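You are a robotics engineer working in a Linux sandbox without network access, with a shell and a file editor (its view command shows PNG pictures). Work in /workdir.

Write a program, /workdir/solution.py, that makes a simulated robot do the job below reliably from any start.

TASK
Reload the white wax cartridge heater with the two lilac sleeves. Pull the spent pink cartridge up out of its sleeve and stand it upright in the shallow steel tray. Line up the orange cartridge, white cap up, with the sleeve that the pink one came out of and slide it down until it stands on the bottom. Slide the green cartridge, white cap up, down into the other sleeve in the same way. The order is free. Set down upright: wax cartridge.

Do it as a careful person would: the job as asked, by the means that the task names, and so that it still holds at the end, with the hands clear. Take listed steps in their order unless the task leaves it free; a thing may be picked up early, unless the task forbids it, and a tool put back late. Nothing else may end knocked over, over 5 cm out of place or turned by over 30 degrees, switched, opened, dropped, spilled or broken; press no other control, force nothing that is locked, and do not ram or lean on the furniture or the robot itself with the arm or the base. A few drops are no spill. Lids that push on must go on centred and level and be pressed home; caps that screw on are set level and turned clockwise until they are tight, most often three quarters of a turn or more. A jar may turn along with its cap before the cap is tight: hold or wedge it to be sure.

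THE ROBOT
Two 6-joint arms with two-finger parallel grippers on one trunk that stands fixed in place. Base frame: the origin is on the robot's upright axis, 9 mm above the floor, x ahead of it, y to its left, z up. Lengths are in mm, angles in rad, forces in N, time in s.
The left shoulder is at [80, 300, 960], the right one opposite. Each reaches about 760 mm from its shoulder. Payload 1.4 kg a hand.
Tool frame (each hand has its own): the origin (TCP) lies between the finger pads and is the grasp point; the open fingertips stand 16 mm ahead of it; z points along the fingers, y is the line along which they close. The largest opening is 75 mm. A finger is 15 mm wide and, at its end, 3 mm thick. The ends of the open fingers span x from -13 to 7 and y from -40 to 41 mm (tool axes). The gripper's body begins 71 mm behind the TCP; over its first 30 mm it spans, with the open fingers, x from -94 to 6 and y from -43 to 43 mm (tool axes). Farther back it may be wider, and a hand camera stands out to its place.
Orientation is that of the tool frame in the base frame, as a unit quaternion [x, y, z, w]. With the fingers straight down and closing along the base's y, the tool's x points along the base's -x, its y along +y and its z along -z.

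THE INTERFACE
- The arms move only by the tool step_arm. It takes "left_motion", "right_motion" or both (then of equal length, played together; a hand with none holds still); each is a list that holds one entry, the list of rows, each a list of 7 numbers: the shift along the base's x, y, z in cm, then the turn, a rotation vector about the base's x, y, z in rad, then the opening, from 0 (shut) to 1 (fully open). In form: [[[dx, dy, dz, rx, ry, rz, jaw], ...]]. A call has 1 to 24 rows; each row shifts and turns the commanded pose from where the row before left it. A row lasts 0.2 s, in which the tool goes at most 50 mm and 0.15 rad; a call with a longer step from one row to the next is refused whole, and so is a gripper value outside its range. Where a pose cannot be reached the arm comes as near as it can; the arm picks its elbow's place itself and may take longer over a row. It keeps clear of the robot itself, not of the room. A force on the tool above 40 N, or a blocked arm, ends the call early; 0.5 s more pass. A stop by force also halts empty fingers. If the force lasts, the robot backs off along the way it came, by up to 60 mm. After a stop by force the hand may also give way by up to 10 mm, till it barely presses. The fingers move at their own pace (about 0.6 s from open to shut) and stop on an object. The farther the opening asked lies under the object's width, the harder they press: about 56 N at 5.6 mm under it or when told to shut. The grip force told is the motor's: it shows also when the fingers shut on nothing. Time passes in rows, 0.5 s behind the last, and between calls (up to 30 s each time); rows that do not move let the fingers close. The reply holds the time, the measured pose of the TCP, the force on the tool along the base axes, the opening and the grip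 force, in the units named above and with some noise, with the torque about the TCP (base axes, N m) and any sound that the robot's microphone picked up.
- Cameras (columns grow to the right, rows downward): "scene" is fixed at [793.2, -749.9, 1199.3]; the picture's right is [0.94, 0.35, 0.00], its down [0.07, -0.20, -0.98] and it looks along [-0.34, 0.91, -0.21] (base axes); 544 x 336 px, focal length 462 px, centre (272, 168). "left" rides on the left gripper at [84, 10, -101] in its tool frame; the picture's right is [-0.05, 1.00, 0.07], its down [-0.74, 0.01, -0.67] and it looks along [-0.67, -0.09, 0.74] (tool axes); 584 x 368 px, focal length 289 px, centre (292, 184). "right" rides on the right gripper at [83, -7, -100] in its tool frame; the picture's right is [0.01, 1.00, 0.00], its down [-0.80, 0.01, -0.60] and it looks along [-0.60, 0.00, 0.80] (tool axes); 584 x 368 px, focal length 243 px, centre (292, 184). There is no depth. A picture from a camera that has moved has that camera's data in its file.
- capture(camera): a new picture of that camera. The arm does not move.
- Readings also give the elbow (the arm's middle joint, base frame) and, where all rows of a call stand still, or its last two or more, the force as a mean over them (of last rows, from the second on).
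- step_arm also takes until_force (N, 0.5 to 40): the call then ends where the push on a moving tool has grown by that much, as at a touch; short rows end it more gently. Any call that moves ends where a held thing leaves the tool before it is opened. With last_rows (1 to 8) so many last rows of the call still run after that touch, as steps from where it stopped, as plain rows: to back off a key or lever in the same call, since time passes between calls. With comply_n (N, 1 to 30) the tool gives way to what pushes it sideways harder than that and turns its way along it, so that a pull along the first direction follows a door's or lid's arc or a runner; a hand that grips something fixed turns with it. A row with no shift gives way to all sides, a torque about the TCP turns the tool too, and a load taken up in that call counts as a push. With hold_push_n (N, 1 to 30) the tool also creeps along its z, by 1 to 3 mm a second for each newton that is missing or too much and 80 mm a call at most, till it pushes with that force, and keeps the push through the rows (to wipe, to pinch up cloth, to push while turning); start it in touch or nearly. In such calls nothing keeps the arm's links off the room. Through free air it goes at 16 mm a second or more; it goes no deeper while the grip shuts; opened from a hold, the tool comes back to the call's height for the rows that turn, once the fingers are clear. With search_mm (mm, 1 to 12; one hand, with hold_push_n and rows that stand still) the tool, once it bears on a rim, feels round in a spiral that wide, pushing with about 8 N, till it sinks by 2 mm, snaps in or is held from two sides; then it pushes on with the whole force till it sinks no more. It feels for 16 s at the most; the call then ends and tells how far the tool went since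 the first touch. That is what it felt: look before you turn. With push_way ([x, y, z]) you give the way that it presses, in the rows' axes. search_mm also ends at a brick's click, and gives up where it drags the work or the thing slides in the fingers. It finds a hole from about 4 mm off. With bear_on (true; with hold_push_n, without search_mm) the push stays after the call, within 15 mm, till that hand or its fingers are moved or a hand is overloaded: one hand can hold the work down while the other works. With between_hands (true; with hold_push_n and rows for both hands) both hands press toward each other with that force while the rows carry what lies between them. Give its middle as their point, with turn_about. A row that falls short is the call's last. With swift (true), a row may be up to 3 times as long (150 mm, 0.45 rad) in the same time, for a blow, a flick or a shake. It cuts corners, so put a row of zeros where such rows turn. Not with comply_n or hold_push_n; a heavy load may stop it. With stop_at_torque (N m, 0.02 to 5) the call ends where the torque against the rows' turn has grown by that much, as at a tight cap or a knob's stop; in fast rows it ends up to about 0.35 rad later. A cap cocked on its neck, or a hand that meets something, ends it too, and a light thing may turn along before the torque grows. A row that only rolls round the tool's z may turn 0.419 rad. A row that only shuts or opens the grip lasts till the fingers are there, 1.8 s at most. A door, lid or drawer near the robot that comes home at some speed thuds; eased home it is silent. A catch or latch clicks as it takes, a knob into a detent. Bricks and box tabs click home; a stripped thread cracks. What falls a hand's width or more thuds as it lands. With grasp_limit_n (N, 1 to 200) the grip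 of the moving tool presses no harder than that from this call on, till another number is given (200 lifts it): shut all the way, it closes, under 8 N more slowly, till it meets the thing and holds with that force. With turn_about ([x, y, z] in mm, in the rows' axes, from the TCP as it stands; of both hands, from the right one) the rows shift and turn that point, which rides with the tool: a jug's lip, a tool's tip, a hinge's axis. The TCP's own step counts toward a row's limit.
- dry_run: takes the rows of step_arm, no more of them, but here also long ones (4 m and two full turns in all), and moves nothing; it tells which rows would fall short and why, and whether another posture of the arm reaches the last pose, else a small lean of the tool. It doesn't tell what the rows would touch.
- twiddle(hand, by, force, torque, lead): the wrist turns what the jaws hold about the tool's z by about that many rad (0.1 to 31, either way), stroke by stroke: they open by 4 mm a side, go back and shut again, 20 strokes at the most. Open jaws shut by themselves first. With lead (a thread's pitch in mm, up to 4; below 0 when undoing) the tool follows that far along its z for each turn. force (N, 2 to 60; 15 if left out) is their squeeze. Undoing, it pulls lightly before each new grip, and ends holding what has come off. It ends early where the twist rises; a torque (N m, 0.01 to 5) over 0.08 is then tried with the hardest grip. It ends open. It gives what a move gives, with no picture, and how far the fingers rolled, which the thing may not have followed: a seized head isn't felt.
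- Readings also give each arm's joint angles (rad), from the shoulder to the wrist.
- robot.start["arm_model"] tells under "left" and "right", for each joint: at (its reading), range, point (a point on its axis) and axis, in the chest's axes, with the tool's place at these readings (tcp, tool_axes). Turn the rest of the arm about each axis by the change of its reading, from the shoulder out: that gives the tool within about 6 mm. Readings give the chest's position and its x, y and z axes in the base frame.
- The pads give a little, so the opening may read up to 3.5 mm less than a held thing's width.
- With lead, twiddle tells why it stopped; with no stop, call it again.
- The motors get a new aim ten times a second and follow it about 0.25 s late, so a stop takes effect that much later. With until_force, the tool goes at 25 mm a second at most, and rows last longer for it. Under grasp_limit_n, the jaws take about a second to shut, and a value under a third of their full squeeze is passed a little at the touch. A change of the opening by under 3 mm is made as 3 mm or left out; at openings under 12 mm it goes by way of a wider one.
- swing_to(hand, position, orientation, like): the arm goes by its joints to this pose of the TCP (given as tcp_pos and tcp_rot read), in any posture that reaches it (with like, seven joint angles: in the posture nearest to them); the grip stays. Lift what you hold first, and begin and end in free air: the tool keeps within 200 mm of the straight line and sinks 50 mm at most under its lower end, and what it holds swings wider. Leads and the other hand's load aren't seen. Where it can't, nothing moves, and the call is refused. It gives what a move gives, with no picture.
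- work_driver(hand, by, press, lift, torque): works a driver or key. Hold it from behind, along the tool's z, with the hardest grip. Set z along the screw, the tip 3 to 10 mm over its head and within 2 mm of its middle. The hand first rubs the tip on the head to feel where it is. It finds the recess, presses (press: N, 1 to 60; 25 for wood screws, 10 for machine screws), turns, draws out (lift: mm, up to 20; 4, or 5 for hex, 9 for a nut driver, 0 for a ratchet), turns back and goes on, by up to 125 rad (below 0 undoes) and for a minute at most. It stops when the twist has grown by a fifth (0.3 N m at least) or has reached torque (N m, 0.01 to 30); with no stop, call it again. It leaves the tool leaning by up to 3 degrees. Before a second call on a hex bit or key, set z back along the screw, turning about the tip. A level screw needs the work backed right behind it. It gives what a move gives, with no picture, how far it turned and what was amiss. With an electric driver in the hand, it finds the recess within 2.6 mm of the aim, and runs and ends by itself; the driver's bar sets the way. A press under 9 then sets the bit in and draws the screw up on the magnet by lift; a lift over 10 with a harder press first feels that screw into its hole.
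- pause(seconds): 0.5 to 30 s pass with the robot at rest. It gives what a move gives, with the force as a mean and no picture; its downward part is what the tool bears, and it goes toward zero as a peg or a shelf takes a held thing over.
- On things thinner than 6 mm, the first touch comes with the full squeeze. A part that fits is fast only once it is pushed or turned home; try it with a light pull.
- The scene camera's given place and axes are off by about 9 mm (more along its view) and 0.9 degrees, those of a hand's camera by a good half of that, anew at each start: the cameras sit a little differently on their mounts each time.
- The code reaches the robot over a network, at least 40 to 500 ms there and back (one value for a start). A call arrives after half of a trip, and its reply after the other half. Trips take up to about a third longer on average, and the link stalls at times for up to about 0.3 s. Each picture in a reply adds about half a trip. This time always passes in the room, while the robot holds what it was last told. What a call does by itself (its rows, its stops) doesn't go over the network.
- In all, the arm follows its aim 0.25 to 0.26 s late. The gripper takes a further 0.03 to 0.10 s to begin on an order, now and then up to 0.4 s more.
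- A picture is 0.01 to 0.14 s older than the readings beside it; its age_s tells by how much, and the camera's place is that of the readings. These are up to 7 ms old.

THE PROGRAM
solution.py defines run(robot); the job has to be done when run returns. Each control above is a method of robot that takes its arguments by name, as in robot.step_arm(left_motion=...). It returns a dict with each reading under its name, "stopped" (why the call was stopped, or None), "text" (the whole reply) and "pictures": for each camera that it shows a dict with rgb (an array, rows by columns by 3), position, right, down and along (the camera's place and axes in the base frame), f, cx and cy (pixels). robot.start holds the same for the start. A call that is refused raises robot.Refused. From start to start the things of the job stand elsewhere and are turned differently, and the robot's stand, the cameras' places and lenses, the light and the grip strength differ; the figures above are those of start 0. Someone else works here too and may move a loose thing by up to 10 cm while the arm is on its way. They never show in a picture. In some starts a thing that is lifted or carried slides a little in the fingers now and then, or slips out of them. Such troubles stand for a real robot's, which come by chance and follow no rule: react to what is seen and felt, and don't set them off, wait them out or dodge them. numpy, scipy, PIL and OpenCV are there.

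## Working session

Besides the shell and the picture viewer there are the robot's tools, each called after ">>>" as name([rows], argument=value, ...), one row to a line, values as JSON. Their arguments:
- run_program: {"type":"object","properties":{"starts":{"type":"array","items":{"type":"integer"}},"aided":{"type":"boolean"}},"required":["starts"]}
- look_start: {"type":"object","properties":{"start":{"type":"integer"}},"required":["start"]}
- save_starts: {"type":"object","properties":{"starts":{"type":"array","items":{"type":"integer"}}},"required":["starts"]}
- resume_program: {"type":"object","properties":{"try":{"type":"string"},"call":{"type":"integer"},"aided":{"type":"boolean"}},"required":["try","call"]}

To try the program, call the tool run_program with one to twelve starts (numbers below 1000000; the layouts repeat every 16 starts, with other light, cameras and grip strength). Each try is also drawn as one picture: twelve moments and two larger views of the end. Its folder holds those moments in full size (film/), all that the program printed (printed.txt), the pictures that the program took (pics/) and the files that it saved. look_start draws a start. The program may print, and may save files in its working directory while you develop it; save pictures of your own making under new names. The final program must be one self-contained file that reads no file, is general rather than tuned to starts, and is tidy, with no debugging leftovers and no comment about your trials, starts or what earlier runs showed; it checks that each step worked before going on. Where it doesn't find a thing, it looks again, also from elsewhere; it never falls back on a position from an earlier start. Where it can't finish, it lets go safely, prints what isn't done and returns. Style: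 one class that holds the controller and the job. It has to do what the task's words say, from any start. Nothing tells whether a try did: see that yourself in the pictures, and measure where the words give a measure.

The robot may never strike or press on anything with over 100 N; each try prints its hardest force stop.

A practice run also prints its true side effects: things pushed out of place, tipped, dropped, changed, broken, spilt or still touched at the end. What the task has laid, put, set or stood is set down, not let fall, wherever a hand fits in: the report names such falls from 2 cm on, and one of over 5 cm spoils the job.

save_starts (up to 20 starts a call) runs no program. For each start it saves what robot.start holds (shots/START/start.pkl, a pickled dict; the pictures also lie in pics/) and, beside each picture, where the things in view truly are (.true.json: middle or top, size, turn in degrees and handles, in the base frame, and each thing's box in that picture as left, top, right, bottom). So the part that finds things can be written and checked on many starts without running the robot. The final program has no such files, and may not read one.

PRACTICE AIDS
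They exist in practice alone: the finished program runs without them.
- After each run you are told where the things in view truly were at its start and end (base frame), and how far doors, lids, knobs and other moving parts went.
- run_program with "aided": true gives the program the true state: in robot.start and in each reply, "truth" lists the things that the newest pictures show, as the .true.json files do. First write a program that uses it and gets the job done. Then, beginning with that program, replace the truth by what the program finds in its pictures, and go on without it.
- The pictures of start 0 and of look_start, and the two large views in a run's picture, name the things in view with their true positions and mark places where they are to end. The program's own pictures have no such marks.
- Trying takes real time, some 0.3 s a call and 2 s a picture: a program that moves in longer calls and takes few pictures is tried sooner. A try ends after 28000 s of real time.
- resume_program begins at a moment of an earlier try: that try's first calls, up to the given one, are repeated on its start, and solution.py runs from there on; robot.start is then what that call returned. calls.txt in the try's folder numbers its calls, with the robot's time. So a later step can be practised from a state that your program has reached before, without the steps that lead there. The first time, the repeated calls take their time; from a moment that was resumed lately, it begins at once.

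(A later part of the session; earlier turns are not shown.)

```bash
    facing = dot(model.normals @ np.swapaxes(places[:, :3, :3], 1, 2), spots) < 0
    shown = facing & in_sight(view, spots)
    return dot(read(tint, project(view, spots)), shown) / np.maximum(shown.sum(1), 0.6 * facing.sum(1) + 1e-9)


def outline_scores(view, model, tint, places):
    """For many places in the camera's frame, roughly how well the model's outline shows there."""
    run = model.end - model.start
    edge, share = spread(np.ceil(norm(run, axis=1) / 16).astype(int))
    bisector = unit(model.first + model.second)
    local = (model.start + bisector * model.radius[:, None])[edge] + share * run[edge]
    outward = np.where(model.radius[:, None] > 0, bisector, np.cross(unit(run), bisector))
    points = carry(places, local)
    pixels = project(view, points)
    way = project(view, carry(places, local + unit(run)[edge])) - pixels
    normal = unit(way)[..., ::-1] * [-1, 1]
    normal *= np.sign(dot(normal, project(view, carry(places, local + outward[edge])) - pixels))[..., None]
    direction = np.rint(np.arctan2(normal[..., 1], normal[..., 0]) * 8 / np.pi).astype(int) % 8
    fits = colour_step(read(tint, pixels - 2.5 * normal), read(tint, pixels + 3 * normal))
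    value = read(ridge_maps(view), pixels, direction) * np.where(model.tinted[edge], fits, 0.7)
    weight = edge_weights(model, inv(places)[:, :3, 3])[1][:, edge] * norm(way, axis=-1)
    return dot(np.where(in_sight(view, points), value, 0.15), weight) / (weight.sum(1) + 1e-9)


def likely_poses(view, model, tint, poses, rng, count=4):
    """Of many poses on the counter, the few distinct ones that fit the picture best, refined."""
    back = inv(view.pose)
    colour = np.concatenate([colour_scores(view, model, tint, back @ part)
                             for part in np.array_split(poses, len(poses) // 8000 + 1)])
    order = np.argsort(-colour)[:3000]
    poses = poses[order[colour[order] > 0.3]]
    if not len(poses):
        return []
    for jitter in (4, 2, 1, 0):
        score = (outline_scores(view, model, tint, back @ poses)
                 * (0.3 + colour_scores(view, model, tint, back @ poses)))
        poses = poses[np.argsort(-score)]
        best = []
        while len(poses) and len(best) < (3 * count if jitter else count):
            best.append(poses[0])
            alike = abs(np.einsum("nij,ij->nj", poses[:, :3, :3], poses[0, :3, :3])).min(1) > np.cos(20 * DEG)
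            poses = poses[~alike | (norm(poses[:, :3, 3] - poses[0, :3, 3], axis=1) > 20)]
        steps = rng.standard_normal((len(best), 50, 6)) * jitter * np.array([1, 1, 0, 0, 0, 1.5 * DEG])
        steps[:, 0] = 0
        poses = nudged(np.array(best)[:, None], steps).reshape(-1, 4, 4)
    return best
E
cat > p3_estimate.py <<'E'


class Reloader:
    """Sees, plans and moves; run() does the job."""

    def __init__(self, robot):
        self.robot = robot
        self.rng = np.random.default_rng(0)
        self.state, self.covariance, self.slots = np.zeros(0), np.zeros((0, 0)), {}
        self.joints, self.opening = {}, {}
        self.note(robot.start)
        self.jaw = dict.fromkeys(HANDS, FULL_OPENING)
        self.drag = {hand: np.zeros(6) for hand in HANDS}
        self.held = dict.fromkeys(HANDS)
        self.views, self.wood = {}, {}
        self.mount = {name: camera_pose(picture) for name, picture in robot.start["pictures"].items()}

        self.reset("stand", np.diag([3 * DEG, 20]) ** 2)
        for camera in (*HANDS, "scene"):
            self.reset((camera, "mount"), self.loose(9, 1) if camera == "scene" else self.loose(5, 0.6))
            self.reset((camera, "focal"), np.array([[0.008 ** 2]]))
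        for hand in HANDS:
            self.mount[hand] = inv(forward(hand, self.joints[hand])[0]) @ self.mount[hand]
            self.reset((hand, "offset"), np.diag(np.array([0.4, 0.4, 0.7, 2.2, 1.5, 2.5]) * DEG) ** 2)
            self.reset((hand, "gain"), np.diag(np.array([0.3, 0.4, 0.3, 0.4, 0.5, 0.4]) * DEG) ** 2)
            self.reset((hand, "tool"), self.loose(3, 0.3))
            self.reset((hand, "play"), self.loose(1.5, 0.3))

        models = {"heater": heater_shape(), "tray": tray_shape(), **dict.fromkeys(CARTRIDGES, cartridge_shape())}
        self.things = {name: Record(model=model, tint=name if name in CARTRIDGES else "pale", pose=None, hand=None)
                       for name, model in models.items()}
        axes = [np.arange(low, high, CELL) for low, high in zip(AREA_LOW, AREA_HIGH)]
        self.cells = np.stack([*np.meshgrid(*axes), np.zeros((len(axes[1]), len(axes[0])))], -1)
        self.bare, self.covered = np.zeros((2, *self.cells.shape[:2]), bool)
        self.clutter_distance = np.full(self.bare.shape, np.inf)
        self.counter_edge = AREA_LOW[0]

    # ------------------------------------------------------------ the filter

    @staticmethod
    def loose(mm, degrees):
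        """The covariance of a pose that is unsure by so much, alike or axis by axis."""
        return np.diag(np.r_[np.broadcast_to(mm, 3), np.broadcast_to(degrees, 3) * DEG] ** 2)

    def reset(self, key, covariance):
        """Begin a part of the state anew, at zero and independent of all else."""
        if key not in self.slots:
            self.slots[key] = slice(len(self.state), len(self.state) + len(covariance))
            self.state = np.pad(self.state, (0, len(covariance)))
            self.covariance = np.pad(self.covariance, (0, len(covariance)))
        self.fade(key, 0, covariance)

    def fade(self, key, keep, noise):
        """Keep only a share of a part of the state, and grow less sure of it."""
        slot = self.slots[key]
        self.state[slot] *= keep
        self.covariance[slot] *= keep
        self.covariance[:, slot] *= keep
        self.covariance[slot, slot] += noise

    def linearise(self, pose_of):
        """A pose that depends on the state, and its derivative by the state."""
        poses = pose_of(self.state + 1e-6 * np.eye(len(self.state) + 1, len(self.state), -1))
        return poses[0], gap(poses[0], poses[1:]).T / 1e-6

    def absorb(self, slope, prior, step, posterior):
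        """Update the state, given that slope @ state, unsure by prior, proved to be off by step."""
        gain = self.covariance @ slope.T @ inv(prior)
        self.state = self.state + gain @ step
        self.covariance = self.covariance - gain @ (prior - posterior) @ gain.T
        self.covariance = (self.covariance + self.covariance.T) / 2

    def part(self, key, state=None):
        return (self.state if state is None else state)[..., self.slots[key]]

    def stand(self, state=None):
        """The base frame in the world; the search for the counter begins a hand under the shoulders."""
        stand = self.part("stand", state)
        return pose((stand[..., 1:] + 100 - ARM_ROOT[2]) * Z, stand[..., :1] * Z)

    def true_joints(self, hand, joints, state=None):
        return joints + self.part((hand, "offset"), state) + self.part((hand, "gain"), state) * (joints - JOINT_MIDDLE)

    def tool_error(self, hand, state=None):
        return nudged(np.eye(4), self.part((hand, "tool"), state) + self.part((hand, "play"), state))

    def tool(self, hand, joints=None, state=None):
        """Where the tool truly is when the joints read as given (or as they read now)."""
        joints = self.true_joints(hand, self.joints[hand] if joints is None else joints, state)
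        return self.stand(state) @ forward(hand, joints)[0] @ self.tool_error(hand, state)

    def joints_for(self, hand, tool):
        """What the joints have to read for the tool to be truly at the pose(s)."""
        true = backward(hand, inv(self.stand()) @ tool @ inv(self.tool_error(hand)))
        return 2 * true - self.true_joints(hand, true)

    def lens(self, camera, state=None):
        """A camera's pose on its hand, or in the base frame."""
        return nudged(self.mount[camera], self.part((camera, "mount"), state))

    def camera(self, camera, state=None):
        return (self.stand(state) if camera == "scene" else self.tool(camera, None, state)) @ self.lens(camera, state)

    def where(self, name, state=None):
        thing = self.things[name]
        place = nudged(thing.pose, self.part(name, state))
        return self.tool(thing.hand, None, state) @ place if thing.hand else place

    def known(self):
        return [name for name, thing in self.things.items() if thing.pose is not None]

    def expect(self, name, place, covariance, hand=None):
        """Take a thing to be at a place in the world, or in a hand's frame."""
        self.things[name].pose, self.things[name].hand = place, hand
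        self.reset(name, covariance)

    # ------------------------------------------------------------ seeing

    def aim(self, view):
        """Give a view its camera's best known pose and focal length."""
        view.pose = self.camera(view.camera)
        view.focal = view.told_focal * (1 + self.part((view.camera, "focal"))[0])

    def mask_robot(self, view):
        """Note for each pixel from which depth on the robot hides the room."""
        self.aim(view)
        view.robot_depth = np.full(view.rgb.shape[:2], 1e4, np.float32)
        balls = np.concatenate([self.balls(hand, self.joints[hand], loaded=False)
                                for hand in HANDS if hand != view.camera])
        balls[:, :3] = carry(inv(view.pose), balls[:, :3])
        ring = np.array([[np.cos(a), np.sin(a)] for a in np.arange(12) * np.pi / 6])
        for *centre, radius in sorted(balls[balls[:, 2] > balls[:, 3] + 5], key=lambda ball: -ball[2]):
            across = unit(np.cross(centre, Y))
            rim = centre + radius * ring @ [across, unit(np.cross(centre, across))]
            cv2.fillConvexPoly(view.robot_depth, project(view, rim).astype(np.int32), centre[2] - radius)
        if view.camera in HANDS:
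            finger = FINGER_HULL + Y * self.opening[view.camera] / 2
            palm = np.array(list(itertools.product((-70, 8), (-46, 46), (-68, -110))), float)
            own = np.zeros(view.rgb.shape[:2], np.uint8)
            for hull in (finger, finger * [1, -1, 1], palm):
                pixels = project(view, carry(inv(self.lens(view.camera)), hull))
                cv2.fillConvexPoly(own, cv2.convexHull(pixels.astype(np.int32)), 1)
            view.robot_depth[cv2.dilate(own, np.ones((7, 7))) > 0] = 0

    def level(self, view):
        """Correct the camera's turn by the room's straight lines."""
        place, slope = self.linearise(lambda state: self.camera(view.camera, state))
        prior = slope[3:] @ self.covariance @ slope[3:].T + (0.15 * DEG) ** 2 * np.eye(3)
        normals, length = room_lines(view)
        axes, information, _ = square_up(normals, length, place[:3, :3], 1.3 * np.sqrt(np.trace(prior)))
        miss = Rotation.from_matrix(axes @ place[:3, :3].T).as_rotvec()
        if miss @ inv(prior + inv(information)) @ miss < 30:
            posterior = inv(inv(prior) + information)
            self.absorb(slope[3:], prior, posterior @ information @ miss, posterior)

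    def fit(self, view, model, tint, pose_of, solids=()):
        """Fit a model whose pose in the world is pose_of(state); the state is left as it is."""
        self.aim(view)
        place, slope = self.linearise(lambda state: inv(self.camera(view.camera, state)) @ pose_of(state))
        slope = np.r_[slope, np.eye(len(self.state))[self.slots[view.camera, "focal"]]]
        prior = slope @ self.covariance @ slope.T + np.diag([model.roughness] * 3 + [0.2 * DEG] * 3 + [0.002]) ** 2
        fit = fit_outline(view, model, tint, place, prior, solids, self.rng)
        if fit:
            fit.update = slope, prior, fit.step, fit.covariance
            fit.good = fit.match > 0.55 and fit.match + 0.3 * fit.colour > 0.78 and fit.surprise < 30
        return fit

    def fit_thing(self, view, name):
        back, thing = inv(self.camera(view.camera)), self.things[name]
        solids = [(back @ self.where(other), self.things[other].model) for other in self.known() if other != name]
        return self.fit(view, thing.model, view.tints[thing.tint], lambda state: self.where(name, state), solids)

    def track(self, view, name):
        """Measure a thing in a view, if it shows about where it is expected."""
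        fit = self.fit_thing(view, name)
        if fit and fit.good:
            self.absorb(*fit.update)
            view.seen.add(name)

    def look(self, *cameras):
        """Take pictures and measure all known things in them; returns the names of those seen."""
        for name in self.known():
            if not self.things[name].hand:
                self.fade(name, 1, self.loose((0.3, 0.3, 0.02), (0.01, 0.01, 0.2)))
        for camera in cameras:
            view = self.views[camera] = new_view(camera, self.robot.capture(camera=camera)["pictures"][camera])
            self.mask_robot(view)
            self.level(view)
            if camera not in self.wood:
                self.aim(view)
                middle = self.cells[(abs(self.cells[..., :2] - (AREA_LOW + AREA_HIGH) / 2) < (130, 450)).all(-1)]
                points = carry(inv(view.pose), middle)
                self.wood[camera] = np.median(read(view.chroma, project(view, points[in_sight(view, points)])), 0)
            view.tints = colour_maps(view.chroma, self.wood[camera])
            for name in self.known():
                self.track(view, name)
        return set().union(*(self.views[camera].seen for camera in cameras))

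    def calibrate(self):
        """From the first pictures: how the room is turned, and how each camera sits on its hand."""
        view = new_view("scene", self.robot.start["pictures"]["scene"])
        self.mask_robot(view)
        normals, length = room_lines(view)
        axes = max((square_up(normals, length, (pose(turn=angle * DEG * Z) @ view.pose)[:3, :3], 3 * DEG)
                    for angle in range(-20, 21, 4)), key=lambda result: result[2])[0]
        self.part("stand")[0] = Rotation.from_matrix(axes @ view.pose[:3, :3].T).as_rotvec()[2]
        for hand in HANDS:
            self.measure_fingers(new_view(hand, self.robot.start["pictures"][hand]))

    def measure_fingers(self, view):
        view.robot_depth = np.full(view.rgb.shape[:2], 1e4, np.float32)
        fit = self.fit(view, fingers_shape(), None, lambda state: self.tool(view.camera, None, state))
        if fit and fit.good:
            self.absorb(*fit.update)

    def resting_poses(self, name, lying):
        """All the ways in which a thing might rest in the area, on a grid."""
        stances, turn, step = [np.eye(4)], np.arange(0, 180, 15), 2
        if name == "heater":
            turn = np.arange(-40, 41, 8)
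        elif lying:
            stances = [pose(THICK / 2 * Z, np.pi / 2 * Y) @ pose(-TALL / 2 * Z),
                       pose(WIDE / 2 * Z, np.pi / 2 * X) @ pose(-TALL / 2 * Z)]
            turn = np.arange(0, 360, 15)
        turned = pose(turn=np.outer(turn * DEG, Z))[:, None] @ np.array(stances)
        return (pose(self.cells[::step, ::step].reshape(-1, 1, 1, 3)) @ turned).reshape(-1, 4, 4)

    def find(self, name, lying=False):
        """Search the newest pictures for a thing, wherever it may be."""
        thing, views = self.things[name], list(self.views.values())
        grid, options = self.resting_poses(name, lying), []
        for view in views:
            self.aim(view)
            unsure = self.loose((10, 10, 5), (5, 5, 8)) if lying else self.loose((12, 12, 0.1), (0.1, 0.1, 7))
            options += [(raised(place, self.floor_under(name, place)), unsure)
                        for place in likely_poses(view, thing.model, view.tints[thing.tint], grid, self.rng)]
        if name in CARTRIDGES:
            options += [(self.sleeve(side), self.loose((1.5, 1.5, 1), (1, 1, 2))) for side in (-1, 1)]
        best = Record(score=0)
        for place, unsure in options:
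            self.expect(name, place, unsure)
            fits = [(fit, view) for view in views if (fit := self.fit_thing(view, name))]
            merits = [np.sqrt(fit.count) * (fit.match + 0.3 * fit.colour - 0.75) for fit, _ in fits]
            if sum(merits) > max(best.score, 0.6):
                best = Record(score=sum(merits), place=place, unsure=unsure,
                              views=[fits[k][1] for k in np.argsort(merits)[::-1]])
        thing.pose = None
        if best.score:
            self.expect(name, best.place, best.unsure)
            for view in best.views:
                self.track(view, name)
        return best.score > 0

    def floor_under(self, name, place):
        """The height on which a thing rests there: the tray's floor or the counter."""
        if name not in CARTRIDGES or "tray" not in self.known():
            return 0.0
        return TRAY_FLOOR * (abs((inv(self.where("tray")) @ place)[:2, 3]) < TRAY_INSIDE).all()

    def sleeve(self, side):
        """The pose of a cartridge that stands in the left (1) or right (-1) sleeve."""
        return self.where("heater") @ pose((0, side * SLEEVE_Y, SLEEVE_FLOOR))

    def map_counter(self):
        """Mark where the newest pictures show bare wood, and where something unknown."""
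        for view in self.views.values():
            self.aim(view)
            back = inv(view.pose)
            points = carry(back, self.cells.reshape(-1, 3))
            shown = unhidden(view, points, [(back @ self.where(name), self.things[name].model) for name in self.known()])
            wood = read(view.tints["wood"], project(view, points)) > 0.5
            self.bare |= (shown & wood).reshape(self.bare.shape)
            self.covered |= (shown & ~wood).reshape(self.bare.shape)
        middle = abs(self.cells[:, 0, 1]) < 400
        wooden = self.bare[middle].sum(0) > 0.6 * (self.bare | self.covered)[middle].sum(0)
        ahead = self.cells[0, :, 0]
        self.counter_edge = ahead[~wooden & (ahead < self.where("heater")[0, 3] - 60)].max(initial=AREA_LOW[0])
        unknown = (self.covered & ~self.bare & (ahead > self.counter_edge + 20)).astype(np.uint8)
        bulky = cv2.morphologyEx(unknown, cv2.MORPH_OPEN, np.ones((5, 5)))
        self.clutter_distance = CELL * cv2.distanceTransform(1 - bulky, cv2.DIST_L2, 3)
E
```

```text
(no output)
```

```bash
cd /workdir && ls dev runs && cat dev/p1_geometry.py
```

```text
dev:
__pycache__
all.pkl
all2.pkl
collect.py
data.py
kin.py
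kin0.py
m.png
m0.png
m1.png
m2.png
m3.png
mont.py
p1_geometry.py
p2_vision.py
p3_estimate.py
sum.py
t1.py
t2.py
t3.py
t4.py
t5.py
t6.py
t7.py
vis0.py
zoom.py

runs:
002_start1
003_start0
004_start1
004_start12
004_start14
004_start5
"""Reload the two-sleeve wax cartridge heater.

The arms' readings are some degrees off, so the work is steered by sight. One Kalman filter holds
the errors of arms and cameras and the poses of the things. Each picture feeds it with the
directions of the room's straight lines and with the things' outlines, fitted to its edges.
A cartridge that no single grasp can take to its goal is stood on a bare spot and taken anew.

Poses are 4 x 4 matrices, lengths mm, angles rad. The world frame lies on the robot's upright axis
at the height of the counter top, with its axes along the room's walls.
"""
import itertools
from types import SimpleNamespace as Record

import cv2
import numpy as np
from numpy.linalg import inv, norm
from scipy.spatial.transform import Rotation

DEG = np.pi / 180
X, Y, Z = np.eye(3)
HANDS = ("left", "right")
OTHER = {"left": "right", "right": "left"}
SIDE = {"left": 1, "right": -1}

# The arm. Its joints are: swing, shoulder, elbow, wrist pitch, wrist yaw, roll.
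ARM_ROOT = np.array([60.0, 300.0, 960.0])
SHOULDER_OFFSET, UPPER_ARM, FOREARM, WRIST_LINK, ELBOW_KINK = 20.0, 264.0, 252.25, 74.0, 0.2402
WRIST_IN_TOOL = np.array([-44.0, 0.0, -166.3])
JOINT_LOW = np.array([-1.6, -1.2, ELBOW_KINK + 0.3, -1.52, -1.42, -2.04])
JOINT_HIGH = np.array([1.6, 2.0, 2.8, 1.52, 1.42, 2.04])
JOINT_MIDDLE = np.array([0.0, 0.3, 1.5, 0.4, 0.0, 0.0])
JOINT_DRAG = np.array([0.17, 0.42, 0.42, 0.38, 0.22, 0.22]) * DEG  # lag behind the aim by friction
FULL_OPENING = 75.0
FINGER_OUTLINE = np.array([[-39.3, 37.5, -33.0], [-6.5, 37.5, 14.5], [6.6, 40.0, 12.4],
                           [9.3, 43.1, -16.5], [11.7, 52.4, -44.9]])
FINGER_HULL = np.array([[7, 0, 16], [7, 3, 14], [-7, 0, 16], [9, 6, -16], [12, 16, -45],
                        [12, 24, -66], [-88, 0, -70], [-50, 30, -66]], float)
# Balls (x, y, z, radius) that cover a finger (y from its pad) and the gripper's body.
FINGER_BALLS = np.array([[0, 0, 9, 8], [-3, -1, -8, 10], [-7, -1, -28, 16], [-10, 2, -52, 22],
                         [-42, 2, -50, 22], [-74, 0, -68, 21]], float)
GRIPPER_BALLS = np.array([[x, y, -85, 29] for x in (-20, -68) for y in (-22, 22)]
                         + [[-44, 0, -125, 36], [-44, 0, -166, 42]], float)

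# The things. Each has its origin under its middle; the heater's lies between the sleeves.
CARTRIDGES = ("pink", "orange", "green")
THICK, WIDE, TALL = 23.0, 50.0, 133.5
SLEEVE_Y, SLEEVE_FLOOR, SLEEVE_RIM = 36.0, 58.0, 132.0
TRAY_FLOOR, TRAY_INSIDE = 3.0, np.array([83.0, 43.0])
CARTRIDGE_BALLS = np.array([[0, y, z, 14] for y in (-15, 0, 15) for z in (11, 38, 65, 92, 120)], float)
GRASP_HEIGHT = 101.0
GRIP_FORCE = 40.0

# The part of the counter that is searched and mapped, and the height allowed for unknown things.
AREA_LOW, AREA_HIGH, CELL = np.array([360.0, -700.0]), np.array([900.0, 700.0]), 5.0
CLUTTER_HEIGHT = 165.0


# ---------------------------------------------------------------- poses

def unit(v):
    return v / (norm(v, axis=-1, keepdims=True) + 1e-12)


def dot(a, b):
    return (a * b).sum(-1)


def ramp(value, low, high):
    return np.clip((value - low) / (high - low), 0, 1)


def frame(x, y, z, origin):
    """Pose(s) from three axes and an origin."""
    top = np.stack(np.broadcast_arrays(x, y, z, origin), -1)
    return np.concatenate([top, np.broadcast_to([0, 0, 0, 1.0], top.shape[:-2] + (1, 4))], -2)


def pose(at=(0, 0, 0), turn=(0, 0, 0)):
    """Pose(s) from a position and a rotation vector."""
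    turn = np.array(turn, float)
    axes = Rotation.from_rotvec(turn.reshape(-1, 3)).as_matrix().reshape(turn.shape + (3,))
    return frame(axes[..., 0], axes[..., 1], axes[..., 2], np.asarray(at, float))


def nudged(poses, step):
    """Pose(s) shifted by step[:3] and turned in place by step[3:6]."""
    out = pose(turn=step[..., 3:6]) @ poses
    out[..., :3, 3] = poses[..., :3, 3] + step[..., :3]
    return out


def gap(start, end):
    """The step that nudges start to end."""
    turn = end[..., :3, :3] @ np.swapaxes(start[..., :3, :3], -1, -2)
    vector = Rotation.from_matrix(turn.reshape(-1, 3, 3)).as_rotvec().reshape(turn.shape[:-1])
    return np.concatenate([end[..., :3, 3] - start[..., :3, 3], vector], -1)


def raised(poses, height):
    return pose(height * Z) @ poses


def carry(poses, points):
    """Points (n x 3) given in the pose's frame, in the frame of its parent."""
    return points @ np.swapaxes(poses[..., :3, :3], -1, -2) + poses[..., None, :3, 3]


def pointing(at, heading, pitch):
    """Tool pose with level jaws whose fingers point toward heading and down by pitch."""
    return (pose(at, np.multiply.outer(heading, Z))
            @ pose(turn=np.multiply.outer(np.add(pitch, np.pi / 2), Y)))


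def tilt(poses):
    return np.arccos(np.clip(poses[..., 2, 2], -1, 1))


def box_distance(points, low, high):
    """Distance of points from a box, below zero inside it."""
    beyond = np.maximum(low - points, points - high)
    return norm(np.maximum(beyond, 0), axis=-1) + np.minimum(beyond.max(-1), 0)


def box_hides(points, eye, low, high):
    """Whether a box lies between each point and the eye."""
    ray = eye - points + 1e-9
    first, second = (low - points) / ray, (high - points) / ray
    enter, leave = np.minimum(first, second).max(-1), np.maximum(first, second).min(-1)
    return (enter < leave) & (leave > 0) & (enter < 1)


# ---------------------------------------------------------------- the arm

def forward(hand, joints):
    """The tool's pose in the base frame, and the places of shoulder, elbow, wrist and its motor."""
    swing, shoulder, elbow, pitch, yaw, roll = np.moveaxis(joints[..., None], -2, 0)
    out = np.cos(swing) * X + np.sin(swing) * Y
    across = np.cross(Z, out)
    upper, fore, link = (np.sin(lean) * out + np.cos(lean) * Z for lean in
                         (shoulder, shoulder + elbow - ELBOW_KINK, shoulder + elbow + pitch))
    at_shoulder = ARM_ROOT * [1, SIDE[hand], 1] + SHOULDER_OFFSET * out
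    at_elbow = at_shoulder + UPPER_ARM * upper
    at_wrist = at_elbow + FOREARM * fore
    centre = at_wrist + WRIST_LINK * link
    under = np.cross(across, link)
    z = np.cos(yaw) * link + np.sin(yaw) * across
    x = np.cos(roll) * under + np.sin(roll) * np.cross(z, under)
    tool = frame(x, np.cross(z, x), z, centre - WRIST_IN_TOOL[0] * x - WRIST_IN_TOOL[2] * z)
    return tool, (at_shoulder, at_elbow, at_wrist, centre - 52 * under)


def backward(hand, tool):
    """Joint angles for tool pose(s) in the base frame; the elbow is straight where out of reach."""
    x, z = tool[..., :3, 0], tool[..., :3, 2]
    centre = carry(tool, WRIST_IN_TOOL[None])[..., 0, :] - ARM_ROOT * [1, SIDE[hand], 1]
    out = unit(centre * [1, 1, 0])
    across = np.cross(Z, out)
    link = unit(z - dot(z, across)[..., None] * across)
    span = centre - SHOULDER_OFFSET * out - WRIST_LINK * link
    cosine = (dot(span, span) - UPPER_ARM ** 2 - FOREARM ** 2) / (2 * UPPER_ARM * FOREARM)
    bend = np.arccos(np.clip(cosine, -1, 1))
    shoulder = (np.arctan2(dot(span, out), span[..., 2])
                - np.arctan2(FOREARM * np.sin(bend), UPPER_ARM + FOREARM * np.cos(bend)))
    under = np.cross(across, link)
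    return np.stack([np.arctan2(out[..., 1], out[..., 0]), shoulder, bend + ELBOW_KINK,
                     np.arctan2(dot(link, out), link[..., 2]) % (2 * np.pi) - shoulder - bend,
                     np.arcsin(np.clip(dot(z, across), -1, 1)),
                     np.arctan2(dot(np.cross(under, x), z), dot(under, x))], -1)


def joint_room(joints):
    """How far the joints are from the nearest of their limits, below zero beyond them."""
    return np.minimum(joints - JOINT_LOW, JOINT_HIGH - joints).min(-1)


def along(stops, shares):
    """Joint angles at the given shares of the way through a list of stops."""
    stops = np.asarray(stops)
    way = np.r_[0, np.cumsum(norm(np.diff(stops, axis=0) * [2, 2, 2, 1, 1, 1], axis=1) + 1e-9)]
    return np.stack([np.interp(shares * way[-1], way, joint) for joint in stops.T], -1)


# ---------------------------------------------------------------- shapes

def box_edges(low, high, rounding, crease, tinted, without=()):
    """The edges of a rounded box; without names the level ones to omit (-1 lower, 1 upper)."""
    middle, half = np.add(high, low) / 2, np.subtract(high, low) / 2
    radius, axes = np.broadcast_to(rounding, 3), np.eye(3)
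    for k, i, j in ((0, 1, 2), (1, 0, 2), (2, 0, 1)):
        reach = (half[k] - max(radius[i], radius[j], 1)) * axes[k]
        for si, sj in itertools.product((-1, 1), repeat=2):
            if reach[k] > 1 and not (j == 2 and sj in without):
                first, second = si * axes[i], sj * axes[j]
                core = middle + (half - radius[k]) * (first + second)
                yield core - reach, core + reach, first, second, radius[k], crease, tinted


def ring_edges(middle, half_x, half_y, corner, weight, tinted, on_walls=False):
    """A level rectangle drawn on a top face (colour inside) or round the walls (colour below)."""
    half = np.array([half_x, half_y, 0])
    for out in (X, Y, -X, -Y):
        way = np.cross(out, Z) if on_walls else np.cross(Z, out)
        core, reach, face = middle + out * half, way * (half - corner), out if on_walls else Z
        yield core - reach, core + reach, face, face, 0, weight, tinted


def wall_spots(middle, half_x, half_y, on_x_walls, on_y_walls):
    """Spots (place, normal) on the walls of a box, from their (sideways, height) coordinates."""
    for sign in (-1, 1):
        yield from ((middle + np.array([sign * half_x, s, z]), sign * X) for s, z in on_x_walls)
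        yield from ((middle + np.array([s, sign * half_y, z]), sign * Y) for s, z in on_y_walls)


def shape(edges, spots=(), boxes=(), roughness=0.3):
    """A thing's model: its edges, spots that have its colour, and boxes (low, high, rounding)."""
    fields = ("start", "end", "first", "second", "radius", "crease", "tinted")
    spots = np.array(list(spots), float).reshape(-1, 2, 3)
    return Record(**{name: np.array(column, float) for name, column in zip(fields, zip(*edges))},
                  spots=spots[:, 0], normals=spots[:, 1], roughness=roughness,
                  boxes=[(np.array(low, float), np.array(high, float), r) for low, high, r in boxes])


def cartridge_shape():
    edges = [*box_edges((-11.2, -24.8, 0.4), (11.2, 24.8, 112), 5, 0, True, (1,)),
             *ring_edges(112 * Z, 11.4, 24.9, 3, 1, True, on_walls=True),
             *box_edges((-11.4, -24.9, 112), (11.4, 24.9, 124), 1, 0.6, False, (-1,)),
             *box_edges((-5.4, -20, 120), (5.4, 20, TALL), (0.5, 5.4, 0.5), 0, False, (-1,))]
    spots = wall_spots(0, THICK / 2, WIDE / 2, list(itertools.product((-14, 0, 14), (9, 16, 97, 104))),
                       [(0, z) for z in range(12, 105, 13)])
    return shape(edges, spots, [((-THICK / 2, -WIDE / 2, 0), (THICK / 2, WIDE / 2, 112), 6),
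                                ((-THICK / 2, -WIDE / 2, 112), (THICK / 2, WIDE / 2, 124), 1.5),
                                ((-5.5, -20, 120), (5.5, 20, TALL), 6)])


def heater_shape():
    base = (-67.8, -77.9, 4.2), (36.8, 77.9, SLEEVE_FLOOR), 11
    switch = (-98, 36, 8), (-68, 64, 48), 30
    edges, boxes = list(box_edges(*base, 0, True)), [base, switch]
    spots = list(wall_spots(-15.5 * X, 52.5, 78, [(-55, 35), (-30, 40), (20, 22)], [(-25, 32), (25, 32)]))
    spots += [((-42, y, SLEEVE_FLOOR), Z) for y in (-50, -17, 17, 50)]
    for y in (-SLEEVE_Y, SLEEVE_Y):
        boxes.append(((-20.1, y - 34, SLEEVE_FLOOR), (20.1, y + 34, SLEEVE_RIM), 1))
        edges += [*box_edges(*boxes[-1], 0.6, True, (-1,)),
                  *ring_edges(np.array([0, y, SLEEVE_RIM]), 17.6, 29, 4, 0.3, False)]
        spots += wall_spots(y * Y, 20.2, 34.2, list(itertools.product((-18, 18), (78, 115))),
                            [(0, 78), (0, 115)])
    return shape(edges, spots, boxes)


def tray_shape():
    edges = list(ring_edges(19.4 * Z, 90.6, 50.5, 14, 1, True))
    spots = [((x, y, 19), Z) for x in (-72, -45, 45, 72) for y in (-34, 0, 34)]
    return shape(edges, spots, [((-90, -50, 0), (90, 50, 20), 12)], roughness=1.2)


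def fingers_shape():
    return shape([(*(FINGER_OUTLINE[i:i + 2] * [1, side, 1]), X, X, 0, 1, False)
                  for side in (-1, 1) for i in (0, 2, 3)], roughness=0.15)
```

```bash
cd /workdir && cat dev/p2_vision.py
```

```text
# ---------------------------------------------------------------- pictures

def camera_pose(picture):
    left, _, right = np.linalg.svd(np.stack([picture[k] for k in ("right", "down", "along")], 1))
    return frame(*(left @ right).T, np.asarray(picture["position"], float))


def new_view(camera, picture):
    """A picture made ready for measuring: logarithms make it independent of the exposure."""
    rgb = np.ascontiguousarray(picture["rgb"], np.uint8)
    log = np.log(rgb.astype(np.float32) + 12)
    mix = np.array([[0.3, 1.2, 0.4], [0.5, -1.2, 0.4], [0.2, 0, -0.8]], np.float32)
    return Record(camera=camera, rgb=rgb, size=np.array(rgb.shape[1::-1]), told_focal=picture["f"],
                  centre=np.array([picture["cx"], picture["cy"]]) - 0.5, tints={}, ridges=None,
                  signal=cv2.GaussianBlur(log @ mix, (0, 0), 0.6), seen=set(),
                  chroma=cv2.GaussianBlur(log[..., :2] - log[..., 1:], (0, 0), 0.8))


def colour_maps(chroma, wood):
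    """How well each pixel fits each colour of the job, judged against the counter's wood."""
    red, yellow = np.moveaxis(chroma - wood.astype(np.float32), -1, 0)
    green = ramp(yellow - red, 0.18, 0.32) * ramp(-red, 0.25, 0.38) * ramp(yellow, -0.32, -0.22)
    pink = ramp(red - yellow, 0.18, 0.28) * ramp(-yellow, 0.08, 0.16) * ramp(red, -0.14, -0.04)
    return {"orange": ramp(red + 0.6 * yellow, 0.08, 0.2) * ramp(red, 0.02, 0.1) * ramp(yellow, -0.12, -0.02),
            "green": green, "pink": pink,
            "pale": ramp(-red - yellow, 0.12, 0.24) * ramp(-red, 0.0, 0.07) * ramp(red, -0.55, -0.42),
            "wood": ramp(np.hypot(red, 0.8 * yellow), 0.15, 0.09)}


def project(view, points):
    """Pixels of points given in the camera's frame."""
    return points[..., :2] / np.maximum(points[..., 2:], 1) * view.focal + view.centre


def read(image, pixels, *channel):
    column = np.clip(np.rint(pixels[..., 0]), 0, image.shape[1] - 1).astype(int)
    row = np.clip(np.rint(pixels[..., 1]), 0, image.shape[0] - 1).astype(int)
    return image[(row, column, *channel)]


def in_sight(view, points):
    """Whether points in the camera's frame lie in the picture and not behind the robot."""
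    pixels = project(view, points)
    return ((pixels > 3).all(-1) & (pixels < view.size - 4).all(-1) & (points[..., 2] > 25)
            & (points[..., 2] < read(view.robot_depth, pixels)))


def unhidden(view, points, solids):
    """Like in_sight, and behind none of the solids (pose in the camera's frame, shape) either."""
    free = in_sight(view, points)
    for place, model in solids:
        back = inv(place)
        local = carry(back, points)
        for low, high, rounding in model.boxes:
            inset = 0.3 * rounding + 0.2
            free &= ~box_hides(local, back[:3, 3], low + inset, high - inset)
    return free


def room_lines(view):
    """Straight lines off the robot: the normals of their planes through the lens, and lengths."""
    grey = cv2.cvtColor(view.rgb, cv2.COLOR_RGB2GRAY)
    found = cv2.createLineSegmentDetector().detect(
        cv2.convertScaleAbs(grey, alpha=140 / max(np.percentile(grey, 70), 1)))[0]
    ends = np.zeros((0, 2, 2)) if found is None else found.reshape(-1, 2, 2).astype(float)
    length = norm(ends[:, 1] - ends[:, 0], axis=1)
    keep = (length > 14) & (read(cv2.erode(view.robot_depth, np.ones((15, 15))), ends.mean(1)) > 5000)
    rays = np.concatenate([(ends - view.centre) / view.focal, np.ones((len(ends), 2, 1))], 2)[keep]
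    return unit(np.cross(rays[:, 0], rays[:, 1])), length[keep]


def square_up(normals, length, axes, slack):
    """Turn a camera's axes till the lines run along the room: axes, information, support."""
    for width in np.geomspace(max(slack, 0.8 * DEG), 0.45 * DEG, 10):
        turned = normals @ axes.T
        way = np.eye(3)[abs(turned).argmin(1)]
        miss, slope = dot(turned, way), np.cross(turned, way)
        weight = length * np.exp(-0.5 * miss ** 2 / (width ** 2 + (0.3 / length) ** 2))
        information = slope.T @ (slope * weight[:, None]) + np.eye(3)
        axes = Rotation.from_rotvec(-inv(information) @ slope.T @ (weight * miss)).as_matrix() @ axes
    return axes, information / 0.045 ** 2, weight.sum()


def edge_weights(model, eye):
    """Which edges are on the silhouette seen from eye(s), and how well each edge should show."""
    toward = eye[..., None, :] - (model.start + model.end) / 2
    first, second = (dot(toward, face) > model.radius for face in (model.first, model.second))
    return first ^ second, (first ^ second) + model.crease * (first & second)


def spread(counts):
    """For so many evenly spaced samples on each edge: their edge and their share of its length."""
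    edge = np.repeat(np.arange(len(counts)), counts)
    return edge, ((np.arange(len(edge)) - (np.cumsum(counts) - counts)[edge] + 0.5) / counts[edge])[:, None]


def outline(view, model, place, solids):
    """Visible samples of a model's edges, with their outward normals in the picture."""
    eye = inv(place)[:3, 3]
    silhouette, weight = edge_weights(model, eye)
    way, bisector = unit(model.end - model.start), unit(model.first + model.second)
    grazing = unit(np.cross(way, eye - model.start))
    grazing *= np.sign(dot(grazing, bisector))[:, None]
    bulge = np.where(silhouette[:, None], grazing, bisector) * model.radius[:, None]
    outward = np.where(silhouette[:, None], grazing, np.cross(way, bisector))
    length = view.focal * norm(np.cross(unit(eye - model.start), unit(eye - model.end)), axis=1)
    edge, share = spread(np.clip(np.rint(length / 7), 0, 14).astype(int) * (weight > 0))
    points = carry(place, (model.start + bulge)[edge] + share * (model.end - model.start)[edge])
    free = unhidden(view, points, [*solids, (place, model)])
    points, edge = points[free], edge[free]
    pixels = project(view, points)
    normal = unit(project(view, points + way[edge] @ place[:3, :3].T) - pixels)[:, ::-1] * [-1, 1]
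    normal[dot(normal, project(view, points + outward[edge] @ place[:3, :3].T) - pixels) < 0] *= -1
    return Record(points=points, pixels=pixels, normal=normal, weight=weight[edge], edge=edge,
                  tinted=model.tinted[edge])


def colour_step(inside, outside):
    """How far an edge with these shares of a thing's colour on its sides can be the thing's rim."""
    return 0.15 + 0.85 * inside * (1 - 0.5 * outside)


def edges_near(view, samples, tint, reach):
    """The five strongest edges along each sample's normal: their offsets and strengths."""
    steps = np.arange(-reach - 1, reach + 1.1, 0.5)
    line = samples.pixels[:, None] + samples.normal[:, None] * steps[:, None]
    sideways = (samples.normal[:, ::-1] * [-1, 1])[:, None]
    profile = np.mean([cv2.remap(view.signal, (line + k * sideways).astype(np.float32), None, cv2.INTER_LINEAR,
                                 borderMode=cv2.BORDER_REPLICATE) for k in range(-3, 4)], 0)
    slope = norm(profile[:, 2:] - profile[:, :-2], axis=2)
    before, here, after = slope[:, :-2], slope[:, 1:-1], slope[:, 2:]
    strength = ((here > before) & (here >= after)) * here ** 2 / (here ** 2 + 0.025 ** 2)
    strength *= here / (cv2.dilate(here, np.ones((1, 11))) + 1e-9)
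    if tint is not None:
        step = 2.2 * samples.normal[:, None]
        fits = colour_step(read(tint, line[:, 2:-2] - step), read(tint, line[:, 2:-2] + step))
        strength *= np.where(samples.tinted[:, None], fits, 0.7)
    offset = steps[2:-2] + 0.25 * np.clip((before - after) / np.minimum(before - 2 * here + after, -1e-9), -1, 1)
    best = np.argsort(-strength, 1)[:, :5]
    return np.take_along_axis(offset, best, 1), np.take_along_axis(strength, best, 1)


def fit_outline(view, model, tint, place, prior, solids, rng):
    """Fit a model, expected at place in the camera's frame, to the picture's edges.

    The unknowns are a nudge of that place and the focal length's relative error; prior is their
    covariance. Returns None if too little of the thing is in view.
    """
    step, scatter, stiffness = np.zeros(7), prior, inv(prior)
    lens = Record(**vars(view))
    for tries, widths in ((160, (3, 2, 1.4, 1)), (60, (2, 1.4, 1)), (1, (1, 0.8, 0.7)), (1, (0.7, 0.7))):
        here, lens.focal = nudged(place, step), view.focal * (1 + step[6])
        samples = outline(lens, model, here, solids)
        if samples.weight.sum() < 9:
            return None
        points, normal, depth = samples.points, samples.normal, samples.points[:, 2:]
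        shift = np.c_[normal, -dot(normal, points[:, :2] / depth)] * lens.focal / depth
        slope = np.c_[shift, np.cross(points - here[:3, 3], shift), dot(samples.pixels - view.centre, normal)]
        reach = np.clip(3 * np.sqrt(dot(slope @ scatter, slope).max()) + 3, 4, 50) if tries > 1 else 4
        offset, strength = edges_near(lens, samples, tint, int(reach))
        # The samples of one edge share most of their error, so together they count as about two.
        shared = 0.35 ** 2 + (model.roughness * lens.focal / depth[:, 0]) ** 2
        trust = samples.weight / (0.1 + shared * np.bincount(samples.edge)[samples.edge] / 2)
        moves = rng.standard_normal((tries, 7)) @ np.linalg.cholesky(scatter).T
        moves *= np.linspace(0, 1.6, tries)[:, None] ** 0.5
        for width in (*widths, None):
            votes = strength * np.exp(-0.5 * ((offset - (moves @ slope.T)[..., None]) / (width or widths[-1])) ** 2)
            support = votes.sum(2)
            if width:
                weighted = slope.T * (trust * support / (support + 0.1))[:, None]
                information = weighted @ slope
                pull = weighted @ (dot(votes, offset) / (support + 1e-12))[..., None]
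                moves = np.linalg.solve(information + stiffness, pull - (stiffness @ step)[:, None])[..., 0]
        surprise = dot((step + moves) @ stiffness, step + moves)
        best = np.argmax(np.log1p(support / 0.1) @ samples.weight - surprise)
        step, scatter = step + moves[best], scatter / 3
    spots = carry(here, model.spots)
    shown = (dot(model.normals @ here[:3, :3].T, unit(spots)) < -0.25) & unhidden(lens, spots, [*solids, (here, model)])
    colour = read(tint, project(lens, spots[shown])).mean() if shown.any() else 0.5
    match = np.average(support[best] / (support[best] + 0.1), weights=samples.weight)
    return Record(step=step, covariance=inv(information[best] + stiffness), match=match, colour=colour,
                  count=samples.weight.sum(), surprise=surprise[best])


def ridge_maps(view):
    """For eight directions, how much of an edge with that normal lies near each pixel."""
    if view.ridges is None:
        smooth = cv2.GaussianBlur(view.signal, (0, 0), 0.7)
        dx, dy = (cv2.Sobel(smooth, cv2.CV_32F, *order, scale=1 / 8) for order in ((1, 0), (0, 1)))
        power = [((dx * float(np.cos(a)) + dy * float(np.sin(a))) ** 2).sum(2) for a in np.arange(8) * np.pi / 8]
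        view.ridges = np.stack([cv2.GaussianBlur(power[k] / (power[k] + 5 * power[k - 4] + 0.025 ** 2), (0, 0), 1)
                                for k in range(8)], 2)
    return view.ridges


def colour_scores(view, model, tint, places):
    """For many places in the camera's frame, the share of the model's spots that have its colour."""
    spots = carry(places, model.spots)
    facing = dot(model.normals @ np.swapaxes(places[:, :3, :3], 1, 2), spots) < 0
    shown = facing & in_sight(view, spots)
    return dot(read(tint, project(view, spots)), shown) / np.maximum(shown.sum(1), 0.6 * facing.sum(1) + 1e-9)


def outline_scores(view, model, tint, places):
    """For many places in the camera's frame, roughly how well the model's outline shows there."""
    run = model.end - model.start
    edge, share = spread(np.ceil(norm(run, axis=1) / 16).astype(int))
    bisector = unit(model.first + model.second)
    local = (model.start + bisector * model.radius[:, None])[edge] + share * run[edge]
    outward = np.where(model.radius[:, None] > 0, bisector, np.cross(unit(run), bisector))
    points = carry(places, local)
    pixels = project(view, points)
    way = project(view, carry(places, local + unit(run)[edge])) - pixels
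    normal = unit(way)[..., ::-1] * [-1, 1]
    normal *= np.sign(dot(normal, project(view, carry(places, local + outward[edge])) - pixels))[..., None]
    direction = np.rint(np.arctan2(normal[..., 1], normal[..., 0]) * 8 / np.pi).astype(int) % 8
    fits = colour_step(read(tint, pixels - 2.5 * normal), read(tint, pixels + 3 * normal))
    value = read(ridge_maps(view), pixels, direction) * np.where(model.tinted[edge], fits, 0.7)
    weight = edge_weights(model, inv(places)[:, :3, 3])[1][:, edge] * norm(way, axis=-1)
    return dot(np.where(in_sight(view, points), value, 0.15), weight) / (weight.sum(1) + 1e-9)


def likely_poses(view, model, tint, poses, rng, count=4):
    """Of many poses on the counter, the few distinct ones that fit the picture best, refined."""
    back = inv(view.pose)
    colour = np.concatenate([colour_scores(view, model, tint, back @ part)
                             for part in np.array_split(poses, len(poses) // 8000 + 1)])
    order = np.argsort(-colour)[:3000]
    poses = poses[order[colour[order] > 0.3]]
    if not len(poses):
        return []
    for jitter in (4, 2, 1, 0):
        score = (outline_scores(view, model, tint, back @ poses)
                 * (0.3 + colour_scores(view, model, tint, back @ poses)))
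        poses = poses[np.argsort(-score)]
        best = []
        while len(poses) and len(best) < (3 * count if jitter else count):
            best.append(poses[0])
            alike = abs(np.einsum("nij,ij->nj", poses[:, :3, :3], poses[0, :3, :3])).min(1) > np.cos(20 * DEG)
            poses = poses[~alike | (norm(poses[:, :3, 3] - poses[0, :3, 3], axis=1) > 20)]
        steps = rng.standard_normal((len(best), 50, 6)) * jitter * np.array([1, 1, 0, 0, 0, 1.5 * DEG])
        steps[:, 0] = 0
        poses = nudged(np.array(best)[:, None], steps).reshape(-1, 4, 4)
    return best
```

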